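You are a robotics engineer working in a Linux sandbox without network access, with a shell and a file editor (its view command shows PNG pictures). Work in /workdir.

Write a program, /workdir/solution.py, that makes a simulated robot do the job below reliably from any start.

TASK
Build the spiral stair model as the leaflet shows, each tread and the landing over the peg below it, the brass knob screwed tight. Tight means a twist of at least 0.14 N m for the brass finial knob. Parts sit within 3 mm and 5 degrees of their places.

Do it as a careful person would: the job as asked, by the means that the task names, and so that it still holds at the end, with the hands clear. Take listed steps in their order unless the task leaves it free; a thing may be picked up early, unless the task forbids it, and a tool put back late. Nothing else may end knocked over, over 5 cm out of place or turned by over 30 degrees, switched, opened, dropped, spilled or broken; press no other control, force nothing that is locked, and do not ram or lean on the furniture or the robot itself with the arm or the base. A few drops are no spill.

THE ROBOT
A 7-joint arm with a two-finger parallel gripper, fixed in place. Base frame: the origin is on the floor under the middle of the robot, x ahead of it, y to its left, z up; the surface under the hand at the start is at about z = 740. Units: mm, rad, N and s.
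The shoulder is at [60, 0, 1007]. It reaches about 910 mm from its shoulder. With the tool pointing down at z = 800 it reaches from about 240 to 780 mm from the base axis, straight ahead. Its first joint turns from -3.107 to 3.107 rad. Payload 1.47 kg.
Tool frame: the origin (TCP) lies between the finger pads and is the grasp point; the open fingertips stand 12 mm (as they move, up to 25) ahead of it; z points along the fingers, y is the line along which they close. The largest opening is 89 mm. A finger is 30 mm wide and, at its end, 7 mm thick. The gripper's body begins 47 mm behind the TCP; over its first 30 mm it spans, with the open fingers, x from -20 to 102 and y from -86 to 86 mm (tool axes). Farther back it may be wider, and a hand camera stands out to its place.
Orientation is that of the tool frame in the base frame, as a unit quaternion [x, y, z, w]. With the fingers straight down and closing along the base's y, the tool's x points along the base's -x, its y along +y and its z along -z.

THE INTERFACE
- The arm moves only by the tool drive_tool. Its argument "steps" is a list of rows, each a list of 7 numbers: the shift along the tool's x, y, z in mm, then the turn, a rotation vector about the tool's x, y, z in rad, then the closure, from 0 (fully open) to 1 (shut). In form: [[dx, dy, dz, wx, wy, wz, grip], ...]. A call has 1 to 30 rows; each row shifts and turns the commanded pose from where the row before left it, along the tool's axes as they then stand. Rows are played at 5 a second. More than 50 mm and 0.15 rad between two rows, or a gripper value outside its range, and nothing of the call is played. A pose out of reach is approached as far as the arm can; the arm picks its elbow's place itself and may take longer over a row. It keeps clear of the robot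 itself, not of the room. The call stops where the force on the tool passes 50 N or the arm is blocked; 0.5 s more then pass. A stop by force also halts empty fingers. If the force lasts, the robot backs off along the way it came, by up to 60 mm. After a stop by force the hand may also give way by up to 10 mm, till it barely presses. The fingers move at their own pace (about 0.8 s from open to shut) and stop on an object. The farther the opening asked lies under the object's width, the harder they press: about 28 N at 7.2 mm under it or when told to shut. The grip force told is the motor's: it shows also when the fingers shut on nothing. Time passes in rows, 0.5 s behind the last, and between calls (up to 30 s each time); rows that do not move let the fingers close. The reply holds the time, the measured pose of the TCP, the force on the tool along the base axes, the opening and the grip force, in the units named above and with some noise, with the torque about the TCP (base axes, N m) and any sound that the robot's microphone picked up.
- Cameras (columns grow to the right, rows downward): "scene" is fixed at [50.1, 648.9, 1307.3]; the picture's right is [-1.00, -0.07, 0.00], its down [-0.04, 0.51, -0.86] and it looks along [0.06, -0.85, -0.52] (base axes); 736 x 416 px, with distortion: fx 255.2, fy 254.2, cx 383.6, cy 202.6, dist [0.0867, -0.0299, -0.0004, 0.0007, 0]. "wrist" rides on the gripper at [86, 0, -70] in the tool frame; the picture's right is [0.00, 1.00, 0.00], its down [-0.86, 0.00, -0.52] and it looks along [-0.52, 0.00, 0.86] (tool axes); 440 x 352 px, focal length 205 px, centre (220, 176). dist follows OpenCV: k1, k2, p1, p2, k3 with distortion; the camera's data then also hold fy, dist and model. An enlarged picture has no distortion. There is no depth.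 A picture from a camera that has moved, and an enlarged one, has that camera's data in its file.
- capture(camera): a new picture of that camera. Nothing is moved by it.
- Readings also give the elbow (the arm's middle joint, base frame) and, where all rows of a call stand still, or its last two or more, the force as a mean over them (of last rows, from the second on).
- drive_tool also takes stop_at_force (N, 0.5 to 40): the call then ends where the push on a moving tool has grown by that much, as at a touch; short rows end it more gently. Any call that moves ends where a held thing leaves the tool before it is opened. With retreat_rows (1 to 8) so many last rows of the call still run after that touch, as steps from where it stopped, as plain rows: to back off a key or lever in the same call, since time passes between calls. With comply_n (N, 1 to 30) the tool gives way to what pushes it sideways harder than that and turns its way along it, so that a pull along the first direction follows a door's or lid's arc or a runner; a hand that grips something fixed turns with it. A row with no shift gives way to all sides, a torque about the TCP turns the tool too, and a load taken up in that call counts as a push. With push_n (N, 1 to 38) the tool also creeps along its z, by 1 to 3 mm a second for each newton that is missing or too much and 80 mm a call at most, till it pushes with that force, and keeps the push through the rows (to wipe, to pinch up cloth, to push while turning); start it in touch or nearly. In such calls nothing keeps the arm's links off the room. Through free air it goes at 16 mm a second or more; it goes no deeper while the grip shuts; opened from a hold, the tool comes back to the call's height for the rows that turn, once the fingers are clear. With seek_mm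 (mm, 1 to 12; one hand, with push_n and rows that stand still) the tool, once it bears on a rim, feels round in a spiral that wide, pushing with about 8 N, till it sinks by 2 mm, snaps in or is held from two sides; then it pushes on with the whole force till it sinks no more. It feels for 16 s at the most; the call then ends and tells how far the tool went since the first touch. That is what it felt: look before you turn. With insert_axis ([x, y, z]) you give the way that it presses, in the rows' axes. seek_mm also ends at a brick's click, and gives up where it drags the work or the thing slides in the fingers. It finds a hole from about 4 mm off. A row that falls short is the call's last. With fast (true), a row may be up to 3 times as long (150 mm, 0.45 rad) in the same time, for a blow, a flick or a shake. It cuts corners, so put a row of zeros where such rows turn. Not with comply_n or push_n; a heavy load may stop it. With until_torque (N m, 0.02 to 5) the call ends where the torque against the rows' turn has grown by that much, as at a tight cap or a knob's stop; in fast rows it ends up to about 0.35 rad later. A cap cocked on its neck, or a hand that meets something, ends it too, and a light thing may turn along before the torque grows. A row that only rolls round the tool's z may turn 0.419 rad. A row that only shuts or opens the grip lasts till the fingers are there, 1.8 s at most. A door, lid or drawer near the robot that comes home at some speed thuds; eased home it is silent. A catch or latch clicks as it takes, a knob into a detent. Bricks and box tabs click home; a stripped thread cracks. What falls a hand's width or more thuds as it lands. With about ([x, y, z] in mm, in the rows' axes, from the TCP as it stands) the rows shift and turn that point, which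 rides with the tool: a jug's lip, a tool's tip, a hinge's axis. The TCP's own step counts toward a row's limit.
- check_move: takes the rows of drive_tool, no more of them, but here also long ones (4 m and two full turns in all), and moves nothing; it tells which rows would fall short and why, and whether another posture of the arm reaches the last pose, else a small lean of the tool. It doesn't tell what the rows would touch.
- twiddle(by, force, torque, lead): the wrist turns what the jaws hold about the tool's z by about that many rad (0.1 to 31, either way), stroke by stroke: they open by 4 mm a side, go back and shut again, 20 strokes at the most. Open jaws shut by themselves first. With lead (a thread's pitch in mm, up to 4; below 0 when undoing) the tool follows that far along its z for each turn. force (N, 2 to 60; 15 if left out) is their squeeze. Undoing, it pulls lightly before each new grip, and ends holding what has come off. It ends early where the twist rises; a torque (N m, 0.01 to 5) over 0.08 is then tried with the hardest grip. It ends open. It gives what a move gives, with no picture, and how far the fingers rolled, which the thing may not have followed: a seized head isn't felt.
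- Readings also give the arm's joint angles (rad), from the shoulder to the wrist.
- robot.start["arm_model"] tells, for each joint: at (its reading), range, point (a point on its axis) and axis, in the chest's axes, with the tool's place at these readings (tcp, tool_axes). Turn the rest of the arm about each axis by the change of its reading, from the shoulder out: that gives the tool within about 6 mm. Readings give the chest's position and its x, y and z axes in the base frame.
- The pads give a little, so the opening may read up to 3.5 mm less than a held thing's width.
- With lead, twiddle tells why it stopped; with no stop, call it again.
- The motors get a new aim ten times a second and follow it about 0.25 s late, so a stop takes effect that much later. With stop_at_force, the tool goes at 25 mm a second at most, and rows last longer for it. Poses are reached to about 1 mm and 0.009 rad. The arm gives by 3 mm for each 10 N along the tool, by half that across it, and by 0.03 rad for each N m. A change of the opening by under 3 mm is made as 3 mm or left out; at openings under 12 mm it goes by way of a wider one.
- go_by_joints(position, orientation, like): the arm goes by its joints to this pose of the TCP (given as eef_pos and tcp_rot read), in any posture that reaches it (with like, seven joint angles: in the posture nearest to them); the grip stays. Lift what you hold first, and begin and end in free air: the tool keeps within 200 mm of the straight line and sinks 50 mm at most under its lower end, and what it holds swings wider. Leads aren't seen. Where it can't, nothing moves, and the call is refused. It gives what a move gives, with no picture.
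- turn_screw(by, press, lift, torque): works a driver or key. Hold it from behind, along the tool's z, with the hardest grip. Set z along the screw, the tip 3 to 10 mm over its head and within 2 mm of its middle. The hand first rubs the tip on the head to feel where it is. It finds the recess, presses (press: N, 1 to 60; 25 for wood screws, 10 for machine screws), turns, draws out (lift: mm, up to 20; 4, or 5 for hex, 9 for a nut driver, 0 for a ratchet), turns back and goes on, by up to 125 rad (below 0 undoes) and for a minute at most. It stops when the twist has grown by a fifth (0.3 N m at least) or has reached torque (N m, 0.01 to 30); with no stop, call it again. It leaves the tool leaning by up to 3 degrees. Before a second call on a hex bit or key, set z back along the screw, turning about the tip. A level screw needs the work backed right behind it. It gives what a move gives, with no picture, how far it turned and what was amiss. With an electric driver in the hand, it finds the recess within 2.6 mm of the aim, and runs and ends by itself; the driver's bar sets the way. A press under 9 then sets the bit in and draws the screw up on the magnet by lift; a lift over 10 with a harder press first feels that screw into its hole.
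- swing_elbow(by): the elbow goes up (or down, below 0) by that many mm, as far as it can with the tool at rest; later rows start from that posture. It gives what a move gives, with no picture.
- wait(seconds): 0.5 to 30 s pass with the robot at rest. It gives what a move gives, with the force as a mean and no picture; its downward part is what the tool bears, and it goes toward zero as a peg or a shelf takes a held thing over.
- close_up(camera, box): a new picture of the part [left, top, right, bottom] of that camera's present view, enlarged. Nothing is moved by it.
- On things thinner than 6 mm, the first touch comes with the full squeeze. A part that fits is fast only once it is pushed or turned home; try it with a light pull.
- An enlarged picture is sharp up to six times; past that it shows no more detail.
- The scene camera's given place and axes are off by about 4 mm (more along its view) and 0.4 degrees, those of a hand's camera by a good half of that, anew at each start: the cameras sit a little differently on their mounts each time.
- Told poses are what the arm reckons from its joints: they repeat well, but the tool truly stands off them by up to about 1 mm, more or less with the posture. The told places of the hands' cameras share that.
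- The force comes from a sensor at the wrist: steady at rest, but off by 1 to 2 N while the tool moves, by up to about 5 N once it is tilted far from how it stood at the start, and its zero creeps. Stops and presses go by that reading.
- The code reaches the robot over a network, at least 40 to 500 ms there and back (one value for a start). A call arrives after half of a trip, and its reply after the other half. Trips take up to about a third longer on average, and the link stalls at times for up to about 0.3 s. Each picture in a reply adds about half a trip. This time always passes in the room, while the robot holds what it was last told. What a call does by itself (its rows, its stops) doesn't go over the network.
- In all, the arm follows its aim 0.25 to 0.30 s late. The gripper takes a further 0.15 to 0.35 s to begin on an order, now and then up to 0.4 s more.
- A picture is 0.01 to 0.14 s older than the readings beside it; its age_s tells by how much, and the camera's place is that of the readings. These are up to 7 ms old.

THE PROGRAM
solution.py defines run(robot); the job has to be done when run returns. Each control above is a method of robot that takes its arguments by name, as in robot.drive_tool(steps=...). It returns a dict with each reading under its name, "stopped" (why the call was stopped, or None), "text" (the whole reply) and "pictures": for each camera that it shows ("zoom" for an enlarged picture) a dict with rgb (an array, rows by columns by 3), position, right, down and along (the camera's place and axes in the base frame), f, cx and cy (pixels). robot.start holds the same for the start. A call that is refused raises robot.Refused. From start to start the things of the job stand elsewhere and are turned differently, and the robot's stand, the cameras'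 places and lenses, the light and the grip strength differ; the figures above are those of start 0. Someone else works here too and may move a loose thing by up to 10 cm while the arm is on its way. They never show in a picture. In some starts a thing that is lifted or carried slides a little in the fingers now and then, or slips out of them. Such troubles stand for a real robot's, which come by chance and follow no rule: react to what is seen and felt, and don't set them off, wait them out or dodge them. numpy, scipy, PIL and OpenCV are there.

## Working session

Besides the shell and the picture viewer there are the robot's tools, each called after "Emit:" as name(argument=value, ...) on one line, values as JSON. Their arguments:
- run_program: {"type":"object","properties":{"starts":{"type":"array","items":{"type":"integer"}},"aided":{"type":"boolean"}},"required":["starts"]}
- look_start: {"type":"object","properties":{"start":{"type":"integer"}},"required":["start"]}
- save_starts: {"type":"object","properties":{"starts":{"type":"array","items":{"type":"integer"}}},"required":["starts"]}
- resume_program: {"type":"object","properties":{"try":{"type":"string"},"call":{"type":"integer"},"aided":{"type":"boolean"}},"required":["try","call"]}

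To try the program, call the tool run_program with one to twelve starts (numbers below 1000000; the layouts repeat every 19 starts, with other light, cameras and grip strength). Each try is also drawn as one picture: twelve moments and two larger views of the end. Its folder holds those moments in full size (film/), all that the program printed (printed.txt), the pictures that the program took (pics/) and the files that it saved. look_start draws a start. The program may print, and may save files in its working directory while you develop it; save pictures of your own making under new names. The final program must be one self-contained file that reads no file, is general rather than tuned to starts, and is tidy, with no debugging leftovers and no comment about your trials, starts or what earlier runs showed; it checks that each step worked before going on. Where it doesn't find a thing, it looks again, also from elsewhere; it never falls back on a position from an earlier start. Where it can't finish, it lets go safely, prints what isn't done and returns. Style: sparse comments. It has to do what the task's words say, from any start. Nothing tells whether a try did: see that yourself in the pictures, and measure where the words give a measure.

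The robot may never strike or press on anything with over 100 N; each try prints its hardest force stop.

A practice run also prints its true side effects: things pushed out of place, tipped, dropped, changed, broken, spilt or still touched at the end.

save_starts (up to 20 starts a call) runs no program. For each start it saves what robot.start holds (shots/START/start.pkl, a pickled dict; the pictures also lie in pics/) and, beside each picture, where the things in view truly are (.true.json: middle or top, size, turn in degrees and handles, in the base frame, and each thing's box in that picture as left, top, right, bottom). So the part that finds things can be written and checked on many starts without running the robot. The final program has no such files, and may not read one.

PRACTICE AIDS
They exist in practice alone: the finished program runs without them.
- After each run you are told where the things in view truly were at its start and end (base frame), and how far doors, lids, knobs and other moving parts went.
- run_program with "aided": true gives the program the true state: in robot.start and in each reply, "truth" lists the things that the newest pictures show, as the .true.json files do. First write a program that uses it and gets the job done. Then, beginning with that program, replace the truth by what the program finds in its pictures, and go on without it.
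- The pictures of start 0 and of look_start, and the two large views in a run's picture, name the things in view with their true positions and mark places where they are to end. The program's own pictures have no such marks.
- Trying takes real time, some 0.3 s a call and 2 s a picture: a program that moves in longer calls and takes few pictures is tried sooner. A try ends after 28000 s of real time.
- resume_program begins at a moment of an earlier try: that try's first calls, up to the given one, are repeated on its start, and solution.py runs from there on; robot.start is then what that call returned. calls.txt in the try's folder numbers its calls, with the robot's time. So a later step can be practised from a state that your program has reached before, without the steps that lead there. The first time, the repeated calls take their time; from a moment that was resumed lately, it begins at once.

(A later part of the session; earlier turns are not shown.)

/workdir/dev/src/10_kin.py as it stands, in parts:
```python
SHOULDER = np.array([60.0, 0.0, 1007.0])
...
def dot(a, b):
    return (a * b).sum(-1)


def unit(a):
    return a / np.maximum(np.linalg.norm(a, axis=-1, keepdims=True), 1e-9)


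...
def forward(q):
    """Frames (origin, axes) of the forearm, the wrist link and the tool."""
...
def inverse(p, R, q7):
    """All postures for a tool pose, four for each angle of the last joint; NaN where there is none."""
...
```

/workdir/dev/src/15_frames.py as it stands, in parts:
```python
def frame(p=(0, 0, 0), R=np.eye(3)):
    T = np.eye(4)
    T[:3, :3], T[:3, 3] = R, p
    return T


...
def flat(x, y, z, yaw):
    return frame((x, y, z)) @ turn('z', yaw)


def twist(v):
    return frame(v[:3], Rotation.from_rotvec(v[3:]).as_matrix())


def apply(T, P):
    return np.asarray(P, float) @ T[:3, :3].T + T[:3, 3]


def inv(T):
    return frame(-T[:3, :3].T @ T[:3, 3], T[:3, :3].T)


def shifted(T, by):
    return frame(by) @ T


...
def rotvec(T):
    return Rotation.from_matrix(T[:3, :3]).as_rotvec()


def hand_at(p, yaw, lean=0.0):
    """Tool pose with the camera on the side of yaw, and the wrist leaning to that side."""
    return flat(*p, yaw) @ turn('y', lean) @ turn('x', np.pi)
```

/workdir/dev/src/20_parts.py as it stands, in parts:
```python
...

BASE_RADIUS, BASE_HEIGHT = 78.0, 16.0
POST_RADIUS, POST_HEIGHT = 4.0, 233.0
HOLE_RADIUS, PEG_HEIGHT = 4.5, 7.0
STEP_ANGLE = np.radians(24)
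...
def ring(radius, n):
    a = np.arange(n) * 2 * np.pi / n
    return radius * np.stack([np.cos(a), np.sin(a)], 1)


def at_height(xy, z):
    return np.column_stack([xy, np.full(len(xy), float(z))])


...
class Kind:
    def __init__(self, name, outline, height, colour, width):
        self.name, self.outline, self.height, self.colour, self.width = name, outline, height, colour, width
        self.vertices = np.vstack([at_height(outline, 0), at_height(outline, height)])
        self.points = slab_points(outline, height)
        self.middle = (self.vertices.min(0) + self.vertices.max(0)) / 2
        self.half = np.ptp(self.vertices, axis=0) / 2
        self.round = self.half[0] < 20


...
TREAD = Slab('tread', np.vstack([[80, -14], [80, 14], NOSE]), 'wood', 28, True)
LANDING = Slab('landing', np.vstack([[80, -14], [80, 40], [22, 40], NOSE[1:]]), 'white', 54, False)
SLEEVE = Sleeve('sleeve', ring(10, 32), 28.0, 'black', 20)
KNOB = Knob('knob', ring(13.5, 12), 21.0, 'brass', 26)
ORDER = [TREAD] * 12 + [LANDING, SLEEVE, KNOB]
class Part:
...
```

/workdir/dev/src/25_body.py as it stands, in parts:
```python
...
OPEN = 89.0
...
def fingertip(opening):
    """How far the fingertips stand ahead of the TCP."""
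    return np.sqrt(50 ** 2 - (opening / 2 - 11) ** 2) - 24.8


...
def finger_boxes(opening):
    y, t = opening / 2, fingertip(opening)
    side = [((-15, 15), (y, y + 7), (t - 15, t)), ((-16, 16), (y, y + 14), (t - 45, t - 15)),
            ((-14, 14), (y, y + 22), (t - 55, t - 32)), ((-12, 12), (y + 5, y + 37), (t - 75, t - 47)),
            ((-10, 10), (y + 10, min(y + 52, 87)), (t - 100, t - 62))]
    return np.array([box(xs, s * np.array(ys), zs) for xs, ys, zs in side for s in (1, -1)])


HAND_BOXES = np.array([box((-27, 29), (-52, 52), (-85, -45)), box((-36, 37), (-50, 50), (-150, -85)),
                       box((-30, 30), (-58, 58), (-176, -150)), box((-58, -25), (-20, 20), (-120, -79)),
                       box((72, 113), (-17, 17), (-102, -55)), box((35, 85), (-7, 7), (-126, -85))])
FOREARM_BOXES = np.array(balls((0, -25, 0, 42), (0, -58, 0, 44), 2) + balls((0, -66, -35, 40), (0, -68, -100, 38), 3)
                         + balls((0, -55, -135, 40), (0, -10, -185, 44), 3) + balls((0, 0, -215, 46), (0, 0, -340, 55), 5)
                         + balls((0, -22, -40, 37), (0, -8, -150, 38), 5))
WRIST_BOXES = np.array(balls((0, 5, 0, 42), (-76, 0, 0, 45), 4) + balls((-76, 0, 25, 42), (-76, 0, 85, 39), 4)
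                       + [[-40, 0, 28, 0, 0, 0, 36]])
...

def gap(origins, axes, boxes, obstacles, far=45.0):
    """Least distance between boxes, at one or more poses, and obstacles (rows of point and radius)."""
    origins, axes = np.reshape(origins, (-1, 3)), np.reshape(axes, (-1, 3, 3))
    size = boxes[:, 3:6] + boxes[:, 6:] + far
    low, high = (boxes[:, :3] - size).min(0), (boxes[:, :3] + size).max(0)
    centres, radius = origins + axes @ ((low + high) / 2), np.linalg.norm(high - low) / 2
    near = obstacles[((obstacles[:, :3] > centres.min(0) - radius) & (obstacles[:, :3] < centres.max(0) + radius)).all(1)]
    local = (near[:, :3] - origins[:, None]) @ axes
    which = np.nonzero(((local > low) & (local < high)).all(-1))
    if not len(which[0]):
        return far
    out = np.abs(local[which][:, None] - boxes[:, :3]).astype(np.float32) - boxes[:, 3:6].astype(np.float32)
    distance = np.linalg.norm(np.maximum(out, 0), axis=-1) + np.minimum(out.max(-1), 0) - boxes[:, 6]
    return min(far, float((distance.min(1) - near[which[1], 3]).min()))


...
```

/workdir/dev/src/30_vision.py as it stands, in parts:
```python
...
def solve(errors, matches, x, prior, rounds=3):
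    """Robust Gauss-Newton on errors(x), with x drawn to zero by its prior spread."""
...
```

View /workdir/runs/008_start5/film.png

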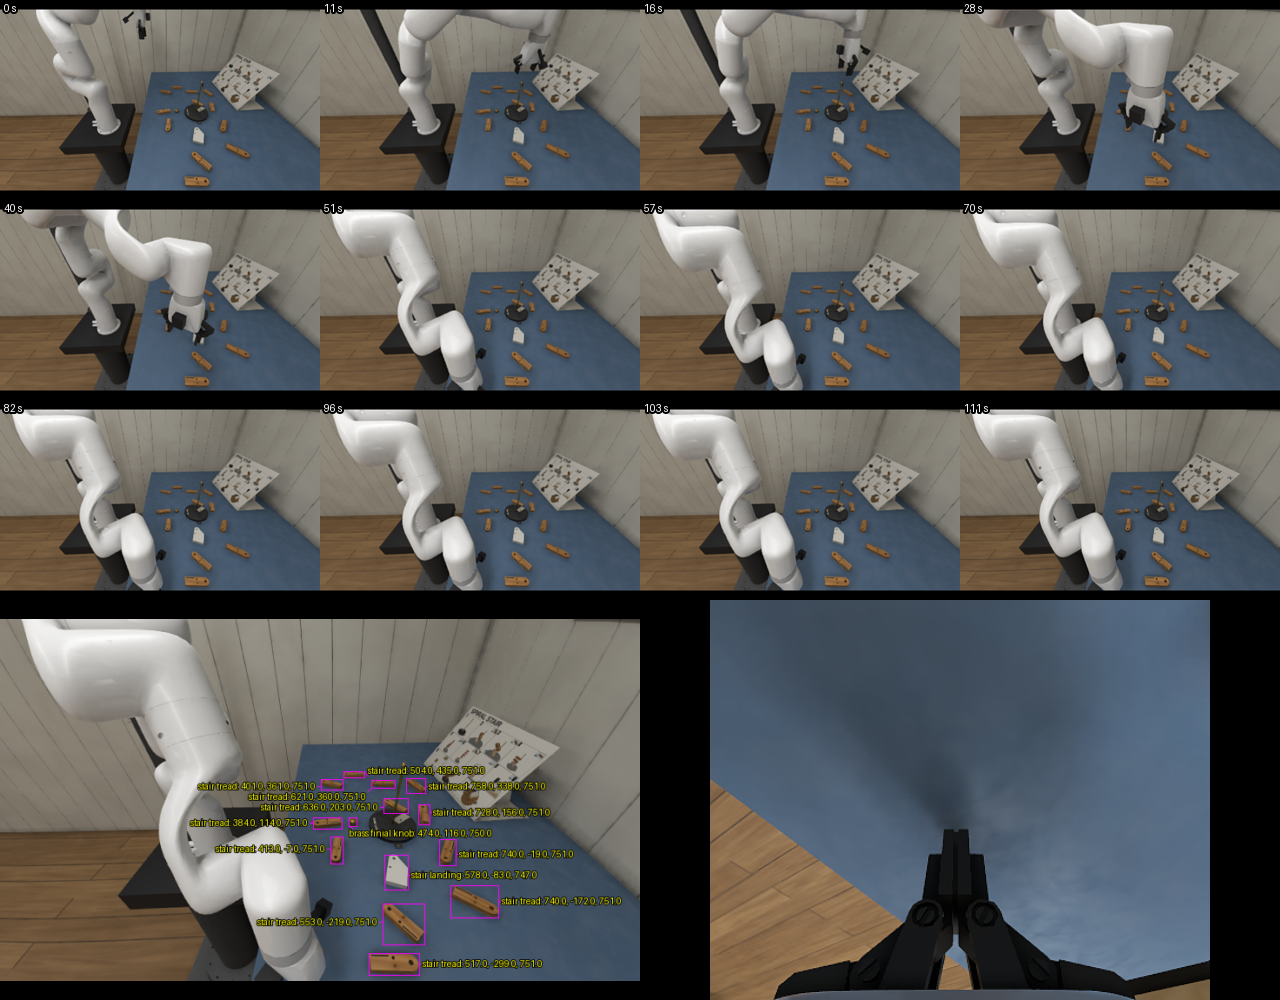

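```bash
cd /workdir; python - <<'E'
import re
s=open('dev/src/25_body.py').read()
a=s.index('def gap(')
s=s[:a]+'''def gap(origins, axes, boxes, obstacles, table, far=30.0):
    """Distance, at each pose, from the boxes to the table and the obstacles (rows of point and radius)."""
    up = axes[:, 2]
    bottoms = origins[:, 2:] + up @ boxes[:, :3].T - np.abs(up) @ boxes[:, 3:6].T - boxes[:, 6]
    least = np.minimum(bottoms.min(1) - table, far)
    size = boxes[:, 3:6] + boxes[:, 6:] + far + 20
    low, high = (boxes[:, :3] - size).min(0), (boxes[:, :3] + size).max(0)
    centres, extents = origins + axes @ ((low + high) / 2), np.abs(axes) @ ((high - low) / 2)
    near = obstacles[((obstacles[:, :3] > (centres - extents).min(0)) & (obstacles[:, :3] < (centres + extents).max(0))).all(1)]
    local = (near[:, :3] - origins[:, None]) @ axes
    pose, point = np.nonzero(((local > low) & (local < high)).all(-1))
    out = np.abs(local[pose, point].astype(np.float32)[:, None] - boxes[:, :3].astype(np.float32)) - boxes[:, 3:6].astype(np.float32)
    distance = np.sqrt(dot(np.maximum(out, 0), out)) + np.minimum(out.max(-1), 0) - boxes[:, 6]
    np.minimum.at(least, pose, distance.min(1) - near[point, 3])
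    return least
'''
open('dev/src/25_body.py','w').write(s)
E
cat > dev/src/40_plan.py <<'E'


# ---- Planning

Q_LOW = np.array([-2.3, -1.3, -1.7, 0.6, -2.3, 0.1, -2.97])
Q_HIGH = np.array([2.3, 1.9, 1.7, 2.95, 2.3, 2.9, 2.97])
LEVERS = np.array([800, 800, 450, 600, 300, 300, 120])


def usable(Q):
    return Q[((Q > Q_LOW) & (Q < Q_HIGH)).all(1)]


def awkwardness(Q):
    return Q[:, 2] ** 2 + 0.1 * Q[:, 4] ** 2 + 0.1 * Q[:, 0] ** 2 + 10 * np.maximum(np.abs(Q[:, 6]) - 2.75, 0) ** 2


def postures(T):
    return usable(inverse(T[:3, 3], T[:3, :3], np.arange(Q_LOW[6], Q_HIGH[6], 0.025)))


def tool_pose(q):
    return frame(*forward(q)[2])


def follow(q, poses):
    """The postures that take the tool through the poses with the least motion, or None."""
    path = [q]
    for T in poses:
        Q = usable(inverse(T[:3, 3], T[:3, :3], path[-1][6] + np.arange(-0.12, 0.12, 0.003)))
        change = np.linalg.norm(Q - path[-1], axis=1)
        if not len(Q) or change.min() > 0.35:
            return None
        path.append(Q[change.argmin()])
    return np.array(path)


def padded(points, radius):
    return np.column_stack([points, np.full(len(points), float(radius))])


class Space:
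    """The room as the robot has to mind it, for one opening of the fingers and one load."""

    def __init__(self, obstacles, table, opening, held=None):
        self.obstacles, self.table, self.held = obstacles, table, held
        self.hand = np.vstack([HAND_BOXES, finger_boxes(opening)])

    def hand_gap(self, origins, axes):
        least = gap(origins, axes, self.hand, self.obstacles, self.table)
        if self.held:
            load = np.array([[0, 0, 0, *self.held.kind.half, 0]])
            least = np.minimum(least, gap(origins + axes @ self.held.middle, axes @ self.held.pose[:3, :3], load,
                                          self.obstacles, self.table))
        return least

    def arm_gap(self, Q):
        fore, wrist, _ = forward(Q)
        return np.minimum(gap(*fore, FOREARM_BOXES, self.obstacles, self.table),
                          gap(*wrist, WRIST_BOXES, self.obstacles, self.table))

    def gaps(self, Q):
        return np.minimum(self.arm_gap(Q), self.hand_gap(*forward(Q)[2]))

    def posture(self, poses, margin=8):
        """A posture at the first pose from which the tool can go through the others, or None."""
        poses = np.array(poses)
        Q = postures(poses[-1])
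        if not len(Q) or any(self.hand_gap(T[:, :3, 3], T[:, :3, :3]).min() < 0 for T in (poses[-1:], poses[:-1]) if len(T)):
            return None
        room = self.arm_gap(Q)
        Q, room = Q[room > margin], room[room > margin]
        for q in Q[np.argsort(awkwardness(Q) + 0.03 * (30 - room))][:20:4]:
            path = follow(q, poses[-2::-1])
            if path is not None and self.arm_gap(path).min() > margin:
                return path[-1]
        return None

    def route(self, start, goal):
        """Postures to pass on a free way from start to goal, or None."""
        ends = np.array([start, goal])
        end_gaps, end_places = self.gaps(ends), forward(ends)[2][0]
        nodes, known = [start, goal, *detours(start), *detours(goal)], {}

        def free(i, j):
            if (i, j) not in known:
                Q = np.linspace(nodes[i], nodes[j], 3 + int(np.linalg.norm(LEVERS * (nodes[i] - nodes[j])) / 22))
                away = np.linalg.norm(forward(Q)[2][0][:, None] - end_places, axis=-1)
                wanted = np.minimum((end_gaps + 0.15 * away).min(1), 24) - 2
                known[i, j] = all((self.gaps(Q[k:k + 8]) > wanted[k:k + 8]).all() for k in range(0, len(Q), 8))
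            return known[i, j]

        def length(way):
            return sum(np.linalg.norm(LEVERS * (nodes[i] - nodes[j])) + 80 for i, j in zip(way, way[1:]))

        ways = [(0, *via, 1) for n in (0, 1, 2) for via in itertools.combinations(range(2, len(nodes)), n)]
        for way in sorted(ways, key=length):
            if all(free(i, j) for i, j in sorted(zip(way, way[1:]), key=length)):
                return [q for i, j in zip(way, way[1:]) for q in legs(nodes[i], nodes[j])]
        return None


def detours(q):
    """Postures above q and nearer to the robot."""
    T = tool_pose(q)
    inward = unit((SHOULDER - T[:3, 3]) * [1, 1, 0])
    for rise, pull in itertools.product({50, max(980 - T[2, 3], 50), max(1075 - T[2, 3], 50)}, (0, 80, 200)):
        Q = postures(shifted(T, pull * inward + [0, 0, rise]))
        if len(Q):
            yield Q[np.argmin(dot(Q - q, Q - q))]


def legs(a, b):
    """Splits a move by the joints so that the tool keeps near a straight line in each part."""
    P = forward(np.linspace(a, b, 9))[2][0]
    off = np.linalg.norm(P - np.linspace(P[0], P[-1], 9), axis=1).max()
    if off < 130 and P[:, 2].min() > min(P[0, 2], P[-1, 2]) - 30:
        return [b]
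    return legs(a, (a + b) / 2) + legs((a + b) / 2, b)


def straight(a, b, step, angle_step=0.1):
    """Poses on the straight way from a to b, without a."""
    shift, turning = b[:3, 3] - a[:3, 3], rotvec(inv(a) @ b)
    n = int(max(np.linalg.norm(shift) / step, np.linalg.norm(turning) / angle_step)) + 1
    return [shifted(a, k / n * shift) @ twist([0, 0, 0, *k / n * turning]) for k in range(1, n + 1)]


def raised(T, by):
    return shifted(T, (0, 0, by))


def down_to(T, height):
    return [raised(T, height), *straight(raised(T, height), T, 12)]


def grasp(kind, along, facing, lean):
    """Tool pose in a part's frame, with the pads' lower corners just above the part's bottom."""
    corner = 15 * np.cos(lean) * np.clip(lean / 0.8, -1, 1)
    tips = hand_at((along, kind.middle[1], kind.grip_height + 15 * abs(np.sin(lean))), facing, lean)
    return shifted(tips, -corner * np.array([np.cos(facing), np.sin(facing), 0])) @ frame((0, 0, -fingertip(kind.width)))


class Scene:
    def __init__(self, table, camera):
        self.table, self.room = table, padded([camera], 12) + np.column_stack([np.zeros((27, 0)), padded(
            30 * np.array(list(itertools.product((-1, 0, 1), repeat=3))), 0)])
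        self.base, self.loose, self.built = None, [], 0

    def seat(self, k):
        """Where the k-th part belongs."""
        return self.base @ flat(0, 0, sum(kind.height for kind in ORDER[:k]), min(k, 12) * STEP_ANGLE)

    def space(self, opening, held=None, without=None, built=None):
        clouds = [self.room] + [padded(part.points, 2) for part in self.loose if part is not without]
        if self.base is not None:
            clouds.append(np.column_stack([apply(self.base, BASE_POINTS[:, :3]), BASE_POINTS[:, 3]]))
            clouds += [padded(apply(self.seat(k), ORDER[k].points), 1) for k in range(self.built if built is None else built)]
        return Space(np.vstack(clouds), self.table, opening, held)


BASE_POINTS = np.vstack([
    padded(np.vstack([at_height(ring(r, int(1.5 * r)), 0) for r in np.arange(BASE_RADIUS, 10, -9)]), 1),
    padded([(*(r * np.array([np.cos(a), np.sin(a)])), 8 - BASE_HEIGHT) for side in np.radians([54, 234])
            for r in (82, 88, 94, 100) for a in side + np.arange(-12, 13, 4) / r], 1.5),
    padded([(0, 0, z) for z in np.arange(POST_HEIGHT - 4, 0, -5)], POST_RADIUS + 3)])
E
python - <<'E'
s=open('/workdir/dev/src/20_parts.py').read()
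s=s.replace("self.round = self.half[0] < 20","self.round = self.half[0] < 20\n        self.grip_height = 8.0 if height > 25 else 2.2")
s=s.replace("78.0, 16.0","78.0, 20.0").replace("4.0, 233.0","4.0, 230.0")
open('/workdir/dev/src/20_parts.py','w').write(s)
E
cat > dev/src/50_arm.py <<'E'


# ---- Moving


class Arm:
    def __init__(self, robot):
        self.robot = robot
        self.read(robot.start)
        self.aim, self.opening, self.held = self.pose, OPEN, None

    def read(self, reply):
        self.q, self.force, self.width = np.array(reply['joint angles']), np.array(reply['wrist_force']), reply['width']
        self.pose = frame(reply['eef_pos'], Rotation.from_quat(reply['tcp_rot']).as_matrix())
        self.stopped = reply['stopped']
        return reply

    def drive(self, poses, **options):
        """Takes the tool through the poses; False if it was stopped on the way."""
        for first in range(0, len(poses), 30):
            way = [self.aim, *poses[first:first + 30]]
            moves = [inv(a) @ b for a, b in zip(way, way[1:])]
            rows = [[*map(float, (*m[:3, 3], *rotvec(m), np.clip(1 - self.opening / OPEN, 0, 1)))] for m in moves]
            self.read(self.robot.drive_tool(steps=rows, **options))
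            if self.stopped:
                fine = [T for a, b in zip(way, way[1:]) for T in straight(a, b, 0.2, 0.005)]
                self.aim = min(fine, key=lambda T: np.linalg.norm((T - self.pose)[:3] * [50, 50, 50, 1]))
                return False
            self.aim = way[-1]
        return True

    def line(self, T, step=20, **options):
        return self.drive(straight(self.aim, T, step), **options)

    def grip(self, opening):
        self.opening = opening
        self.drive([self.aim] * 3)

    def rest(self):
        self.read(self.robot.wait(seconds=0.5))

    def swing(self, q):
        T = tool_pose(q)
        self.read(self.robot.go_by_joints(position=T[:3, 3].tolist(), like=q.tolist(),
                                          orientation=Rotation.from_matrix(T[:3, :3]).as_quat().tolist()))
        self.aim = self.pose if self.stopped else T
        return not self.stopped
E
cat > dev/lib.py <<'E'
import sys,pickle,json,time,glob;sys.path.insert(0,'/workdir/dev')
for f in sorted(glob.glob('/workdir/dev/src/*.py')): exec(compile(open(f).read(),f,'exec'))
np.set_printoptions(precision=2, suppress=True, linewidth=170)
KINDS=dict(tread=TREAD,landing=LANDING,sleeve=SLEEVE,knob=KNOB)
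def true_part(t):
    k=[v for n,v in KINDS.items() if n in t['name']][0]
    return Part(k, flat(*t['centre'][:2],740,np.radians(t['yaw']))@frame(-k.middle*[1,1,0]))
def true_parts(i):
    out=[]
    for c in ('scene','wrist'):
        for t in json.load(open(f'/workdir/shots/{i}/pics/000_{c}.true.json'))['things']:
            if not any(n in t['name'] for n in KINDS): continue
            p=true_part(t)
            if all(np.linalg.norm(p.middle-o.middle)>5 for o in out): out.append(p)
    return out
E
cat > dev/t_plan.py <<'E'
from lib import *
B=pickle.load(open('/workdir/dev/bases.pkl','rb'))
for by in (-50,50,200):
  S=Scene(740,[50,649,1307]); S.base=flat(602,by,760,np.radians(36))
  for k in range(13):
    t0=time.time(); out=[]
    for x in (64,68,72):
      for lean in (0,5,10,15,20):
        G=grasp(ORDER[k],x,0,np.radians(lean)); sp=S.space(ORDER[k].width+8,built=k)
        T=S.seat(k)@G; P=np.array(down_to(T,990+25-S.seat(k)[2,3]))
        q=sp.posture(P)
        if q is not None:
            path=follow(q,P[1:])
            hg=gap(P[:,:3,3],P[:,:3,:3],HAND_BOXES,sp.obstacles,740).min()
            out.append(f'{x}/{lean}:{sp.arm_gap(path).min() if path is not None else -1:.0f},{hg:.0f},{q[2]:.1f}')
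    print(by,k,' '.join(out),round(time.time()-t0,1))
E
cd dev; python t_plan.py
```

```text
-50 0 64/5:8,7,0.3 64/10:15,15,0.2 64/15:28,23,0.1 68/0:9,3,-0.6 68/5:8,11,0.3 68/10:16,19,0.2 72/0:9,7,-0.8 72/5:8,15,0.3 72/10:18,23,0.2 0.5
-50 1 64/5:30,7,-0.3 64/10:30,15,0.0 64/15:30,23,0.0 64/20:30,30,0.0 68/0:21,3,0.1 68/5:30,11,-0.3 68/10:30,19,0.1 68/15:30,27,0.0 68/20:30,30,0.0 72/0:24,7,-0.2 72/5:29,15,-0.3 72/10:30,23,0.1 72/15:30,30,-0.0 72/20:30,30,0.0 0.4
-50 2 64/5:30,7,-0.1 64/10:30,15,-0.1 64/15:30,23,0.0 64/20:30,30,0.0 68/0:22,3,-0.1 68/5:30,11,0.0 68/10:30,19,-0.0 68/15:30,27,0.0 68/20:30,30,0.0 72/0:26,7,0.0 72/5:30,15,-0.0 72/10:30,23,-0.0 72/15:30,30,0.0 72/20:30,30,0.1 0.3
-50 3 64/5:30,7,0.1 64/10:30,15,0.0 64/15:30,23,-0.0 64/20:30,30,0.1 68/0:22,3,0.1 68/5:30,11,-0.0 68/10:30,19,0.0 68/15:30,27,-0.0 68/20:30,30,0.0 72/0:26,7,0.0 72/5:30,15,-0.1 72/10:30,23,-0.0 72/15:30,30,-0.1 72/20:30,30,0.0 0.3
-50 4 64/5:30,7,-0.2 64/10:30,15,-0.3 64/15:30,23,-0.7 64/20:30,30,0.0 68/0:26,3,0.2 68/5:30,11,0.0 68/10:30,19,-1.0 68/15:30,27,0.2 68/20:30,30,-0.2 72/0:30,7,0.0 72/5:30,15,0.6 72/10:30,23,0.5 72/15:30,30,-0.3 72/20:30,30,0.2 0.3
-50 5 64/5:30,7,0.5 64/10:30,15,0.0 64/15:30,23,0.1 64/20:30,30,-0.2 68/0:30,3,-0.3 68/5:30,11,0.3 68/10:30,19,0.1 68/15:30,27,-0.3 68/20:30,30,0.2 72/5:30,15,-0.9 72/10:30,23,0.1 72/15:30,30,-0.1 72/20:30,30,0.1 0.3
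-50 6 64/20:30,30,0.2 68/0:30,3,-1.7 68/10:30,19,-1.1 68/15:30,27,0.8 68/20:30,30,0.1 72/10:30,23,-1.1 72/15:30,30,0.5 72/20:30,30,0.1 0.2
-50 7 64/5:30,7,0.4 64/10:30,15,0.1 64/15:30,23,0.4 64/20:30,30,-0.9 68/0:30,3,-0.4 68/5:30,11,-0.3 68/10:30,19,-1.1 68/15:30,27,-0.3 68/20:30,30,0.2 72/0:30,7,-0.3 72/5:30,15,-0.2 72/10:30,23,-0.3 72/15:30,30,-0.4 72/20:30,30,-0.1 0.2
-50 8 64/5:30,8,0.2 64/10:30,18,0.0 64/20:30,30,0.8 68/0:30,3,0.0 68/5:30,12,-0.2 68/10:30,21,-0.1 68/15:30,30,-0.4 68/20:30,30,-0.3 72/0:30,7,0.1 72/5:30,16,0.0 72/10:30,25,0.0 72/15:30,30,0.4 72/20:30,30,-0.9 0.2
-50 9 64/0:30,9,0.0 64/5:30,18,-0.0 64/10:30,27,0.1 64/15:30,30,-0.1 64/20:30,30,-0.1 68/0:30,11,-0.1 68/5:30,21,0.0 68/10:30,30,-0.1 68/15:30,30,0.0 68/20:30,30,-0.1 72/0:30,14,-0.0 72/5:30,23,0.1 72/10:30,30,0.0 72/15:30,30,0.1 72/20:30,30,-0.0 0.2
-50 10 64/0:30,24,-0.0 64/5:30,30,-0.0 64/10:30,30,0.1 64/15:30,30,-0.0 64/20:30,30,0.0 68/0:30,25,-0.0 68/5:30,30,-0.0 68/10:30,30,0.1 68/15:30,30,-0.1 68/20:30,30,0.0 72/0:30,26,0.0 72/5:30,30,0.0 72/10:30,30,-0.0 72/15:30,30,-0.1 72/20:30,30,-0.1 0.2
-50 11 64/0:30,30,-0.0 64/5:30,30,-0.0 64/10:30,30,-0.0 64/15:30,30,0.0 64/20:30,30,-0.0 68/0:30,30,-0.0 68/5:30,30,-0.0 68/10:30,30,-0.0 68/15:30,30,0.0 68/20:30,30,-0.0 72/0:30,30,-0.0 72/5:30,30,0.0 72/10:30,30,-0.0 72/15:30,30,0.0 72/20:30,30,0.0 0.2
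-50 12 64/0:30,30,0.0 64/5:30,30,-0.0 64/10:30,30,-0.0 68/0:30,30,0.0 68/5:30,30,-0.0 68/10:30,30,0.0 72/0:30,30,-0.1 72/5:30,30,0.0 0.1
50 0 64/5:8,7,-0.0 64/10:18,15,-0.0 68/0:9,3,-1.1 68/5:8,11,0.0 68/10:20,19,0.1 72/0:9,7,-1.2 72/5:9,15,0.0 72/10:22,23,0.1 0.5
50 1 64/5:23,7,-0.1 64/10:29,15,-0.1 64/15:30,23,-0.1 64/20:30,30,-0.0 68/0:21,3,-0.2 68/5:23,11,-0.1 68/10:30,19,-0.1 68/15:30,27,-0.1 68/20:30,30,-0.1 72/0:20,7,-0.2 72/5:23,15,-0.1 72/10:30,23,0.1 72/15:30,30,-0.0 72/20:30,30,0.0 0.4
50 2 64/5:30,7,-0.1 64/10:30,15,-0.1 64/15:30,23,0.1 64/20:30,30,-0.0 68/0:22,3,0.1 68/5:30,11,0.0 68/10:30,19,-0.1 68/15:30,27,0.1 68/20:30,30,-0.1 72/0:26,7,0.0 72/5:30,15,-0.0 72/10:30,23,-0.1 72/15:30,30,0.1 72/20:30,30,0.0 0.3
50 3 64/5:30,7,0.1 64/10:30,15,0.1 64/15:30,23,-0.0 64/20:30,30,0.0 68/0:22,3,-0.0 68/5:30,11,0.1 68/10:30,19,-0.0 68/15:30,27,0.0 68/20:30,30,0.1 72/0:26,7,0.1 72/5:30,15,0.0 72/10:30,23,0.1 72/15:30,30,0.0 72/20:30,30,0.1 0.3
50 4 64/5:30,7,0.1 64/10:30,15,0.1 68/0:26,3,0.1 68/5:30,11,0.0 68/10:30,19,-0.1 68/15:30,27,1.0 68/20:30,30,0.2 72/0:30,7,0.0 72/5:30,15,-0.1 72/10:30,23,-0.1 72/15:30,30,-0.9 72/20:30,30,0.7 0.4
50 5 64/5:30,7,-1.0 64/10:30,15,0.4 64/15:30,23,0.1 64/20:30,30,-0.0 68/0:30,3,-0.4 68/5:30,11,-0.6 68/10:30,19,0.1 68/15:30,27,0.2 68/20:30,30,0.8 72/0:30,7,0.6 72/5:30,15,-0.9 72/10:30,23,-1.0 72/15:30,30,0.0 72/20:30,30,-0.0 0.3
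50 6 64/15:30,23,1.1 64/20:30,30,-0.1 68/0:30,3,1.7 68/15:30,27,-0.9 68/20:30,30,-0.2 72/15:30,30,-0.7 72/20:30,30,-0.1 0.2
50 7 64/5:30,7,-0.3 64/10:30,15,1.0 64/15:30,23,-0.7 64/20:30,30,0.2 68/0:30,3,0.6 68/5:30,11,0.2 68/10:30,19,1.0 68/15:30,27,0.5 68/20:30,30,0.1 72/0:30,7,-1.4 72/5:30,15,0.4 72/10:30,23,-0.6 72/15:30,30,0.2 72/20:30,30,0.0 0.3
50 8 64/5:30,8,0.3 64/10:30,18,1.4 64/15:30,27,0.7 64/20:30,30,1.1 68/0:30,3,0.0 68/5:30,12,0.3 68/10:30,21,-1.2 68/15:30,30,0.3 68/20:30,30,0.6 72/0:30,7,0.2 72/5:30,16,-0.6 72/10:30,25,0.9 72/15:30,30,-0.4 72/20:30,30,-0.1 0.3
50 9 64/0:30,9,-0.1 64/5:30,18,0.1 64/10:30,27,0.0 64/15:30,30,-0.1 64/20:30,30,-0.2 68/0:30,11,-0.0 68/5:30,21,0.2 68/10:30,30,0.1 68/15:30,30,-0.0 68/20:30,30,-0.1 72/0:30,14,0.1 72/5:30,23,-0.0 72/10:30,30,0.2 72/15:30,30,0.1 72/20:30,30,-0.1 0.2
50 10 64/0:30,24,-0.1 64/5:30,30,-0.0 64/10:30,30,-0.0 64/15:30,30,-0.0 64/20:30,30,-0.1 68/0:30,25,-0.0 68/5:30,30,0.0 68/10:30,30,0.0 68/15:30,30,-0.0 68/20:30,30,-0.0 72/0:30,26,0.0 72/5:30,30,0.0 72/10:30,30,0.0 72/15:30,30,-0.1 72/20:30,30,-0.0 0.2
50 11 64/0:30,30,-0.0 64/5:30,30,0.0 64/10:30,30,-0.0 64/15:30,30,0.0 64/20:30,30,0.0 68/0:30,30,-0.0 68/5:30,30,0.0 68/10:30,30,-0.0 68/15:30,30,0.0 68/20:30,30,-0.0 72/0:30,30,0.0 72/5:30,30,0.1 72/10:30,30,-0.0 72/15:30,30,-0.0 72/20:30,30,-0.0 0.2
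50 12 64/0:30,30,-0.0 64/5:30,30,0.0 64/10:30,30,-0.0 68/0:30,30,-0.0 68/5:30,30,0.0 68/10:30,30,-0.0 72/0:30,30,-0.0 72/5:30,30,0.0 72/10:30,30,0.0 0.2
200 0  0.3
200 1 64/5:22,7,0.0 68/0:16,3,-0.2 68/5:22,11,0.0 72/0:16,7,-0.1 72/5:22,15,0.1 0.4
200 2 64/5:30,7,-0.1 64/10:30,15,0.0 64/15:30,23,0.0 68/0:22,3,0.1 68/5:30,11,0.0 68/10:30,19,0.0 68/15:30,27,0.0 72/0:26,7,0.0 72/5:30,15,0.0 72/10:30,23,0.0 72/15:30,30,0.0 0.4
200 3 64/5:30,7,0.0 64/10:30,15,0.0 64/15:30,23,0.0 64/20:30,30,0.0 68/0:22,3,0.1 68/5:30,11,-0.0 68/10:30,19,-0.0 68/15:30,27,0.0 68/20:30,30,0.1 72/0:26,7,0.1 72/5:30,15,0.1 72/10:30,23,-0.0 72/15:30,30,0.0 72/20:30,30,0.1 0.3
200 4 64/5:30,7,0.1 64/10:30,15,0.1 64/15:30,23,-0.0 64/20:30,30,0.1 68/0:26,3,0.1 68/5:30,11,0.1 68/10:30,19,0.0 68/15:30,27,0.1 68/20:30,30,0.1 72/0:30,7,0.1 72/5:30,15,0.0 72/10:30,23,-0.0 72/15:30,30,0.1 72/20:30,30,0.1 0.3
200 5 64/5:30,7,-0.0 64/10:30,15,0.0 64/15:30,23,0.1 64/20:30,30,0.2 68/0:30,3,0.1 68/5:30,11,-0.1 68/10:30,19,0.0 68/15:30,27,0.1 68/20:30,30,0.2 72/0:30,7,0.0 72/5:30,15,0.1 72/10:30,23,0.0 72/15:30,30,0.1 72/20:30,30,0.3 0.3
200 6 64/5:30,7,0.1 64/15:30,23,0.9 64/20:30,30,0.1 68/0:30,3,-0.0 68/5:30,11,0.1 68/10:30,19,0.9 68/15:30,27,0.3 68/20:30,30,1.0 72/0:30,7,0.2 72/5:30,15,0.2 72/10:30,23,0.1 72/15:30,30,0.2 72/20:30,30,0.0 0.3
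200 7 64/5:30,7,-1.2 68/0:30,3,-0.9 68/5:30,11,-1.3 72/0:30,7,-1.0 72/5:30,15,-1.4 0.2
200 8 64/5:30,8,-0.0 64/10:30,18,-0.4 64/15:30,27,-1.2 64/20:30,30,0.1 68/0:30,3,0.1 68/5:30,12,-0.1 68/10:30,21,-0.3 68/15:30,30,1.1 68/20:30,30,0.1 72/0:30,7,0.1 72/5:30,16,-0.1 72/15:30,30,-1.1 72/20:30,30,-0.3 0.3
200 9 64/0:30,9,0.1 64/5:30,18,0.1 64/10:30,27,-0.0 64/15:30,30,0.0 64/20:30,30,-0.0 68/0:30,11,0.1 68/5:30,21,0.0 68/10:30,30,-0.0 68/15:30,30,0.1 68/20:30,30,-0.0 72/0:30,14,-0.0 72/5:30,23,0.1 72/10:30,30,0.0 72/15:30,30,0.0 72/20:30,30,-0.1 0.2
200 10 64/0:30,24,-0.0 64/5:30,30,-0.0 64/10:30,30,0.0 64/15:30,30,0.1 64/20:30,30,-0.0 68/0:30,25,0.0 68/5:30,30,0.0 68/10:30,30,0.1 68/15:30,30,0.1 68/20:30,30,-0.0 72/0:30,26,0.0 72/5:30,30,0.1 72/10:30,30,0.1 72/15:30,30,0.1 72/20:30,30,0.0 0.2
200 11 64/0:30,30,0.0 64/5:30,30,0.0 64/10:30,30,0.0 64/15:30,30,-0.0 64/20:30,30,0.1 68/0:30,30,-0.0 68/5:30,30,0.0 68/10:30,30,0.0 68/15:30,30,0.0 68/20:30,30,-0.0 72/0:30,30,-0.0 72/5:30,30,0.1 72/10:30,30,0.1 72/15:30,30,0.0 72/20:30,30,0.0 0.2
200 12 64/0:30,30,-0.0 64/5:30,30,0.1 64/10:30,30,0.0 68/0:30,30,0.0 68/5:30,30,0.1 72/0:30,30,0.0 72/5:30,30,-0.0 0.2
```

```bash
cd /workdir; python - <<'E'
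s=open('dev/src/40_plan.py').read()
a=s.index('def follow(');b=s.index('def padded(')
s=s[:a]+'''def follow(q, poses):
    """The postures that take the tool through the poses with the least motion, or None."""
    path = [q]
    for T in poses:
        for _ in range(6):
            P, R = forward(q + np.vstack([np.zeros(7), 1e-5 * np.eye(7)]))[2]
            errors = np.hstack([T[:3, 3] - P, 150 * np.cross(R, T[:3, :3], axis=-2).sum(-1)])
            if np.abs(errors[0]).max() < 0.3:
                break
            J = (errors[0] - errors[1:]).T / 1e-5
            J *= np.where((q > Q_LOW + 0.02) & (q < Q_HIGH - 0.02), 1, 0.05) ** np.sign(np.maximum(0, (J.T @ np.linalg.solve(J @ J.T, errors[0])) * (q - (Q_LOW + Q_HIGH) / 2)))
            q = q + J.T @ np.linalg.solve(J @ J.T, errors[0])
        else:
            return None
        path.append(q)
    return np.array(path) if len(usable(np.array(path))) == len(path) else None


'''+s[b:]
# plain least-norm version, limits only checked
a=s.index("            J *= np.where");b=s.index("            q = q + J.T")
s=s[:a]+s[b:]
s=s.replace("-2.97]","-3.0]").replace("2.97]","3.0]")
open('dev/src/40_plan.py','w').write(s)
E
cat > dev/build.sh <<'E'
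#!/bin/bash
# usage: build.sh [extra dev file ...]
cd /workdir; cat dev/src/*.py "$@" > solution.py; python -m py_compile solution.py && wc -l solution.py
E
chmod +x dev/build.sh
cat > dev/exp2.py <<'E'

def run(robot):
    np.set_printoptions(precision=2, suppress=True, linewidth=170)
    A = Arm(robot)
    S = Scene(740, robot.start['pictures']['scene']['position'])
    S.base = flat(604.7, 100.4, 760, np.radians(36.15))
    def go(q, sp):
        for w in sp.route(A.q, q):
            A.swing(w); print('   swing', w, A.q - w, A.stopped, np.linalg.norm(A.pose[:3,3]-A.aim[:3,3]).round(2))
    # base height
    A.grip(27)
    T = hand_at(apply(S.base, (-45, 0, 25 + 8)), np.radians(200), 0.0)
    sp = S.space(27)
    go(sp.posture(down_to(T, 60)), sp)
    A.line(T); A.line(raised(T, -20), 1.0, stop_at_force=3); A.rest(); print('BASE TOP', A.pose[2, 3] - 25.1, A.force)
    A.line(raised(T, 60))
    # post tip
    A.grip(0)
    T = hand_at(apply(S.base, (0, 0, 230 + 24.3 + 10)), 1.0, 0.0)
    sp = S.space(0)
    go(sp.posture(down_to(T, 30)), sp)
    A.line(T); A.line(raised(T, -20), 1.0, stop_at_force=3); A.rest(); print('TIP', A.pose[2, 3] - 24.3, A.force)
    A.line(raised(T, 30))
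    A.grip(36)
    for k, lean in ((0, 10), (1, 10), (3, 8), (5, 8), (6, 15), (7, 8), (8, 8)):
        G = grasp(TREAD, 68, 0, np.radians(lean)); sp = S.space(36, built=0)
        T = raised(S.seat(k) @ G, 5); P = down_to(T, 990 + 25 - S.seat(k)[2, 3])
        q = sp.posture(P)
        print('K', k, q)
        if q is None: continue
        go(q, sp)
        path = follow(A.q, P[1:])
        n = len(P) - 1
        for a, b in ((0, n // 3), (n // 3, 2 * n // 3), (2 * n // 3, n)):
            A.drive(P[a + 1:b + 1], stop_at_force=8)
            print('  ', A.q, None if path is None else A.q - path[b], sp.arm_gap(A.q[None]), (A.pose - A.aim)[:3, 3], A.stopped)
        A.line(P[0]); print('   up', A.q, A.q - q, A.stopped)
    # press and drag
    A.grip(0)
    part = flat(553, -219, 740, 0)
    for lean, force in ((0, 3), (-0.6, 3)):
        pass
E
dev/build.sh dev/exp2.py; python -c "
import json
for t in json.load(open('/workdir/shots/5/pics/000_scene.true.json'))['things']: print(t['name'],t['centre'],t['yaw'])"
```

```text
842 solution.py
stair tread [621.0, 360.0, 751.0] -8.0
stair tread [553.0, -219.0, 751.0] -48.0
stair tread [384.0, 114.0, 751.0] 9.0
stair tread [413.0, -7.0, 751.0] 82.0
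stair tread [758.0, 338.0, 751.0] 114.0
stair tread [517.0, -299.0, 751.0] 178.0
stair tread [504.0, 435.0, 751.0] -2.0
stair tread [740.0, -172.0, 751.0] 144.0
stair tread [401.0, 361.0, 751.0] -24.0
stair tread [728.0, 156.0, 751.0] -103.0
stair tread [636.0, 203.0, 751.0] -50.0
stair tread [740.0, -19.0, 751.0] 59.0
stair landing [578.0, -83.0, 747.0] -108.0
newel sleeve [739.0, 469.0, 754.0] 1.0
brass finial knob [474.0, 116.0, 750.0] 74.0
```

Emit:
run_program(starts=[5])

```text
start 5: the program crashed; ended at 2 s after 1 calls; force stops 0; side effects: none; picture: runs/009_start5/film.png
truly, at the start (base frame, mm): stair tread middle [621.0, 360.0, 751.0], turned -8.0 degrees; stair tread middle [553.0, -219.0, 751.0], turned -48.0 degrees; stair tread middle [384.0, 114.0, 751.0], turned 9.0 degrees; stair tread middle [413.0, -7.0, 751.0], turned 82.0 degrees; stair tread middle [758.0, 338.0, 751.0], turned 114.0 degrees; stair tread middle [517.0, -299.0, 751.0], turned 178.0 degrees; stair tread middle [504.0, 435.0, 751.0], turned -2.0 degrees; stair tread middle [740.0, -172.0, 751.0], turned 144.0 degrees; stair tread middle [401.0, 361.0, 751.0], turned -24.0 degrees; stair tread middle [728.0, 156.0, 751.0], turned -103.0 degrees; stair tread middle [636.0, 203.0, 751.0], turned -50.0 degrees; stair tread middle [740.0, -19.0, 751.0], turned 59.0 degrees; stair landing middle [578.0, -83.0, 747.0], turned -108.0 degrees; newel sleeve middle [739.0, 469.0, 754.0], turned 1.0 degrees; brass finial knob middle [474.0, 116.0, 750.0], turned 74.0 degrees
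truly, at the end (base frame, mm): stair tread middle [621.0, 360.0, 751.0], turned -8.0 degrees; stair tread middle [553.0, -219.0, 751.0], turned -48.0 degrees; stair tread middle [384.0, 114.0, 751.0], turned 9.0 degrees; stair tread middle [413.0, -7.0, 751.0], turned 82.0 degrees; stair tread middle [758.0, 338.0, 751.0], turned 114.0 degrees; stair tread middle [517.0, -299.0, 751.0], turned 178.0 degrees; stair tread middle [504.0, 435.0, 751.0], turned -2.0 degrees; stair tread middle [740.0, -172.0, 751.0], turned 144.0 degrees; stair tread middle [401.0, 361.0, 751.0], turned -24.0 degrees; stair tread middle [728.0, 156.0, 751.0], turned -103.0 degrees; stair tread middle [636.0, 203.0, 751.0], turned -50.0 degrees; stair tread middle [740.0, -19.0, 751.0], turned 59.0 degrees; stair landing middle [578.0, -83.0, 747.0], turned -108.0 degrees; brass finial knob middle [474.0, 116.0, 750.0], turned 74.0 degrees
Traceback (most recent call last):
  File "solution.py", line 814, in run
    go(sp.posture(down_to(T, 60)), sp)
    ~~^^^^^^^^^^^^^^^^^^^^^^^^^^^^^^^^
  File "solution.py", line 808, in go
    for w in sp.route(A.q, q):
             ~~~~~~~~^^^^^^^^
  File "solution.py", line 668, in route
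    ends = np.array([start, goal])
ValueError: setting an array element with a sequence. The requested array has an inhomogeneous shape after 1 dimensions. The detected shape was (2,) + inhomogeneous part.
```

```bash
cd /workdir; python - <<'E'
s=open('dev/exp2.py').read()
s=s.replace("hand_at(apply(S.base, (-45, 0, 25 + 8)), np.radians(200), 0.0)","hand_at(apply(S.base, (0, -70, 25 + 8)), np.radians(36-90), 0.0)")
a=s.index("    # press and drag")
s=s[:a]+'''    def truth(name, near):
        r = robot.capture(camera='wrist')
        t = min((t for t in r['truth'] if name in t['name']), key=lambda t: np.linalg.norm(np.array(t['centre'][:2]) - near[:2]))
        return t['centre'], t['yaw'], t['tilt']
    A.grip(0)
    for name, c, lean, push, d in (('tread', [553, -219], 0, 1.0, (-40, 0)), ('landing', [578, -83], -0.6, 1.0, (0, -40)), ('tread', [740, -19], -0.6, 2.5, (0, -40))):
        c = np.array(c, float)
        off = np.array([10, -10.]) if c[0] == 553 else np.array([-10, -17.]) if c[0] == 740 else np.zeros(2)
        tip = hand_at((*(c + off), 755), 0, lean)
        T = tip @ frame((15 * np.sign(-lean), 0, -24.3))
        sp = S.space(0)
        go(sp.posture(down_to(raised(T, 8), 50)), sp)
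        print(name, truth(name, c))
        A.line(raised(T, 5)); A.line(raised(T, -10), 1.0, stop_at_force=3); A.rest(); print('touch', A.pose[2, 3] - T[2, 3], A.force)
        A.line(raised(A.aim, -push)); A.rest(); print('pressed', A.force)
        for k in range(2):
            A.line(shifted(A.aim, (d[0] / 2, d[1] / 2, 0)), 4); print('dragged', A.force)
        A.line(raised(A.aim, 50))
        print(name, truth(name, c + d))
'''
open('dev/exp2.py','w').write(s)
E
dev/build.sh dev/exp2.py
```

```text
856 solution.py
```

Emit:
run_program(starts=[5], aided=true)

```text
start 5: the program ran to its end; ended at 174 s after 79 calls; force stops 0; side effects: none; picture: runs/010_start5/film.png
truly, at the start (base frame, mm): stair tread middle [621.0, 360.0, 751.0], turned -8.0 degrees; stair tread middle [553.0, -219.0, 751.0], turned -48.0 degrees; stair tread middle [384.0, 114.0, 751.0], turned 9.0 degrees; stair tread middle [413.0, -7.0, 751.0], turned 82.0 degrees; stair tread middle [758.0, 338.0, 751.0], turned 114.0 degrees; stair tread middle [517.0, -299.0, 751.0], turned 178.0 degrees; stair tread middle [504.0, 435.0, 751.0], turned -2.0 degrees; stair tread middle [740.0, -172.0, 751.0], turned 144.0 degrees; stair tread middle [401.0, 361.0, 751.0], turned -24.0 degrees; stair tread middle [728.0, 156.0, 751.0], turned -103.0 degrees; stair tread middle [636.0, 203.0, 751.0], turned -50.0 degrees; stair tread middle [740.0, -19.0, 751.0], turned 59.0 degrees; stair landing middle [578.0, -83.0, 747.0], turned -108.0 degrees; newel sleeve middle [739.0, 469.0, 754.0], turned 1.0 degrees; brass finial knob middle [474.0, 116.0, 750.0], turned 74.0 degrees
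truly, at the end (base frame, mm): stair tread middle [515.0, -219.0, 751.0], turned -48.0 degrees; stair tread middle [384.0, 114.0, 751.0], turned 9.0 degrees; stair tread middle [413.0, -7.0, 751.0], turned 82.0 degrees; stair tread middle [517.0, -299.0, 751.0], turned 178.0 degrees; stair tread middle [504.0, 435.0, 751.0], turned -2.0 degrees; stair tread middle [740.0, -172.0, 751.0], turned 144.0 degrees; stair tread middle [401.0, 361.0, 751.0], turned -24.0 degrees; stair tread middle [728.0, 156.0, 751.0], turned -103.0 degrees; stair tread middle [636.0, 203.0, 751.0], turned -50.0 degrees; stair tread middle [740.0, -57.0, 751.0], turned 58.0 degrees; stair landing middle [578.0, -121.0, 747.0], turned -108.0 degrees; brass finial knob middle [474.0, 116.0, 750.0], turned 74.0 degrees
  -0.   -0.    0.   -0.   -0.    0.01] [30.] [-0.64  0.18 -0.29] None
   [ 0.04 -0.09  0.19  2.29 -0.07  0.68 -2.87] [ 0.01  0.   -0.01 -0.   -0.01 -0.    0.01] [30.] [-0.14  0.38 -0.67] None
   [ 0.03  0.02  0.19  2.37 -0.13  0.51 -2.82] [ 0.01  0.   -0.01  0.   -0.01 -0.    0.01] [30.] [-0.74  0.48 -0.54] None
   up [ 0.05 -0.18  0.17  2.08 -0.03  0.99 -2.91] [ 0.05 -0.   -0.04  0.01 -0.01 -0.    0.01] None
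K 7 [-0.04 -0.08  0.17  1.93  0.06  1.16  2.82]
   swing [-0.04 -0.08  0.17  1.93  0.06  1.16  2.82] [-0.03 -0.    0.03  0.    0.    0.   -0.  ] None 0.63
   [-0.07 -0.07  0.2   2.04  0.06  1.03  2.82] [ 0.  0. -0. -0. -0.  0. -0.] [30.] [ 0.07 -0.31  0.4 ] None
   [-0.07 -0.02  0.2   2.14  0.06  0.9   2.82] [ 0.  0. -0. -0. -0.  0. -0.] [30.] [-0.03 -0.41 -0.15] None
   [-0.07  0.05  0.2   2.23  0.04  0.73  2.83] [ 0.01  0.   -0.    0.   -0.   -0.    0.  ] [30.] [-0.73  0.39 -0.15] None
   up [-0.07 -0.09  0.19  1.93  0.06  1.16  2.82] [-0.02 -0.    0.02 -0.    0.    0.   -0.  ] None
K 8 [ 0.12 -0.01 -0.07  1.84  0.1   1.21  2.32]
   swing [ 0.12 -0.01 -0.07  1.84  0.1   1.21  2.32] [-0.21  0.    0.21 -0.01 -0.    0.    0.  ] None 0.21
   [-0.08  0.01  0.14  1.95  0.11  1.09  2.32] [ 0.    0.   -0.   -0.   -0.    0.    0.01] [30.] [-0.53  0.02  0.05] None
   [-0.08  0.04  0.14  2.04  0.11  0.96  2.31] [ 0.    0.   -0.   -0.   -0.    0.01  0.01] [30.] [-0.43 -0.08  0.45] None
   [-0.08  0.1   0.14  2.11  0.11  0.84  2.3 ] [ 0.    0.   -0.   -0.   -0.    0.01  0.01] [30.] [-0.33 -0.48  0.15] None
   up [-0.08 -0.01  0.13  1.84  0.1   1.22  2.33] [-0.2 -0.   0.2 -0.  -0.   0.   0. ] None
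   swing [-0.38  0.42 -0.05  1.87  0.03  0.85 -0.45] [-0.01 -0.    0.01 -0.   -0.   -0.    0.  ] None 0.61
tread ([553.0, -219.0, 751.0], -48.0, 0)
touch 0.0 [1.2 0.3 0.1]
pressed [1.3 0.3 2.6]
dragged [1.6 0.  2.5]
dragged [1.4 0.4 2.9]
tread ([515.0, -219.0, 751.0], -48.0, 0)
   swing [ 0.42  0.25 -0.46  2.31  1.57  0.11 -1.53] [-0.03 -0.    0.03  0.   -0.02 -0.01  0.02] None 0.68
landing ([578.0, -83.0, 747.0], -108.0, 0)
touch -0.12529254323078476 [0.4 0.1 0.1]
pressed [0.5 0.4 2.6]
dragged [0.2 0.7 2.6]
dragged [0.4 1.6 3.1]
landing ([578.0, -121.0, 747.0], -108.0, 0)
   swing [ 0.38  0.62 -0.41  1.85  1.01  0.2  -0.84] [-0.03 -0.01  0.03  0.   -0.03 -0.01  0.01] None 0.6
tread ([740.0, -19.0, 751.0], 59.0, 0)
touch 0.07470745676926072 [ 0.3  0.  -0.3]
pressed [ 1.2 -0.1  3.2]
dragged [ 0.2 -0.1  3.8]
dragged [-0.2  1.2  4.3]
tread ([740.0, -57.0, 751.0], 58.0, 0)
```

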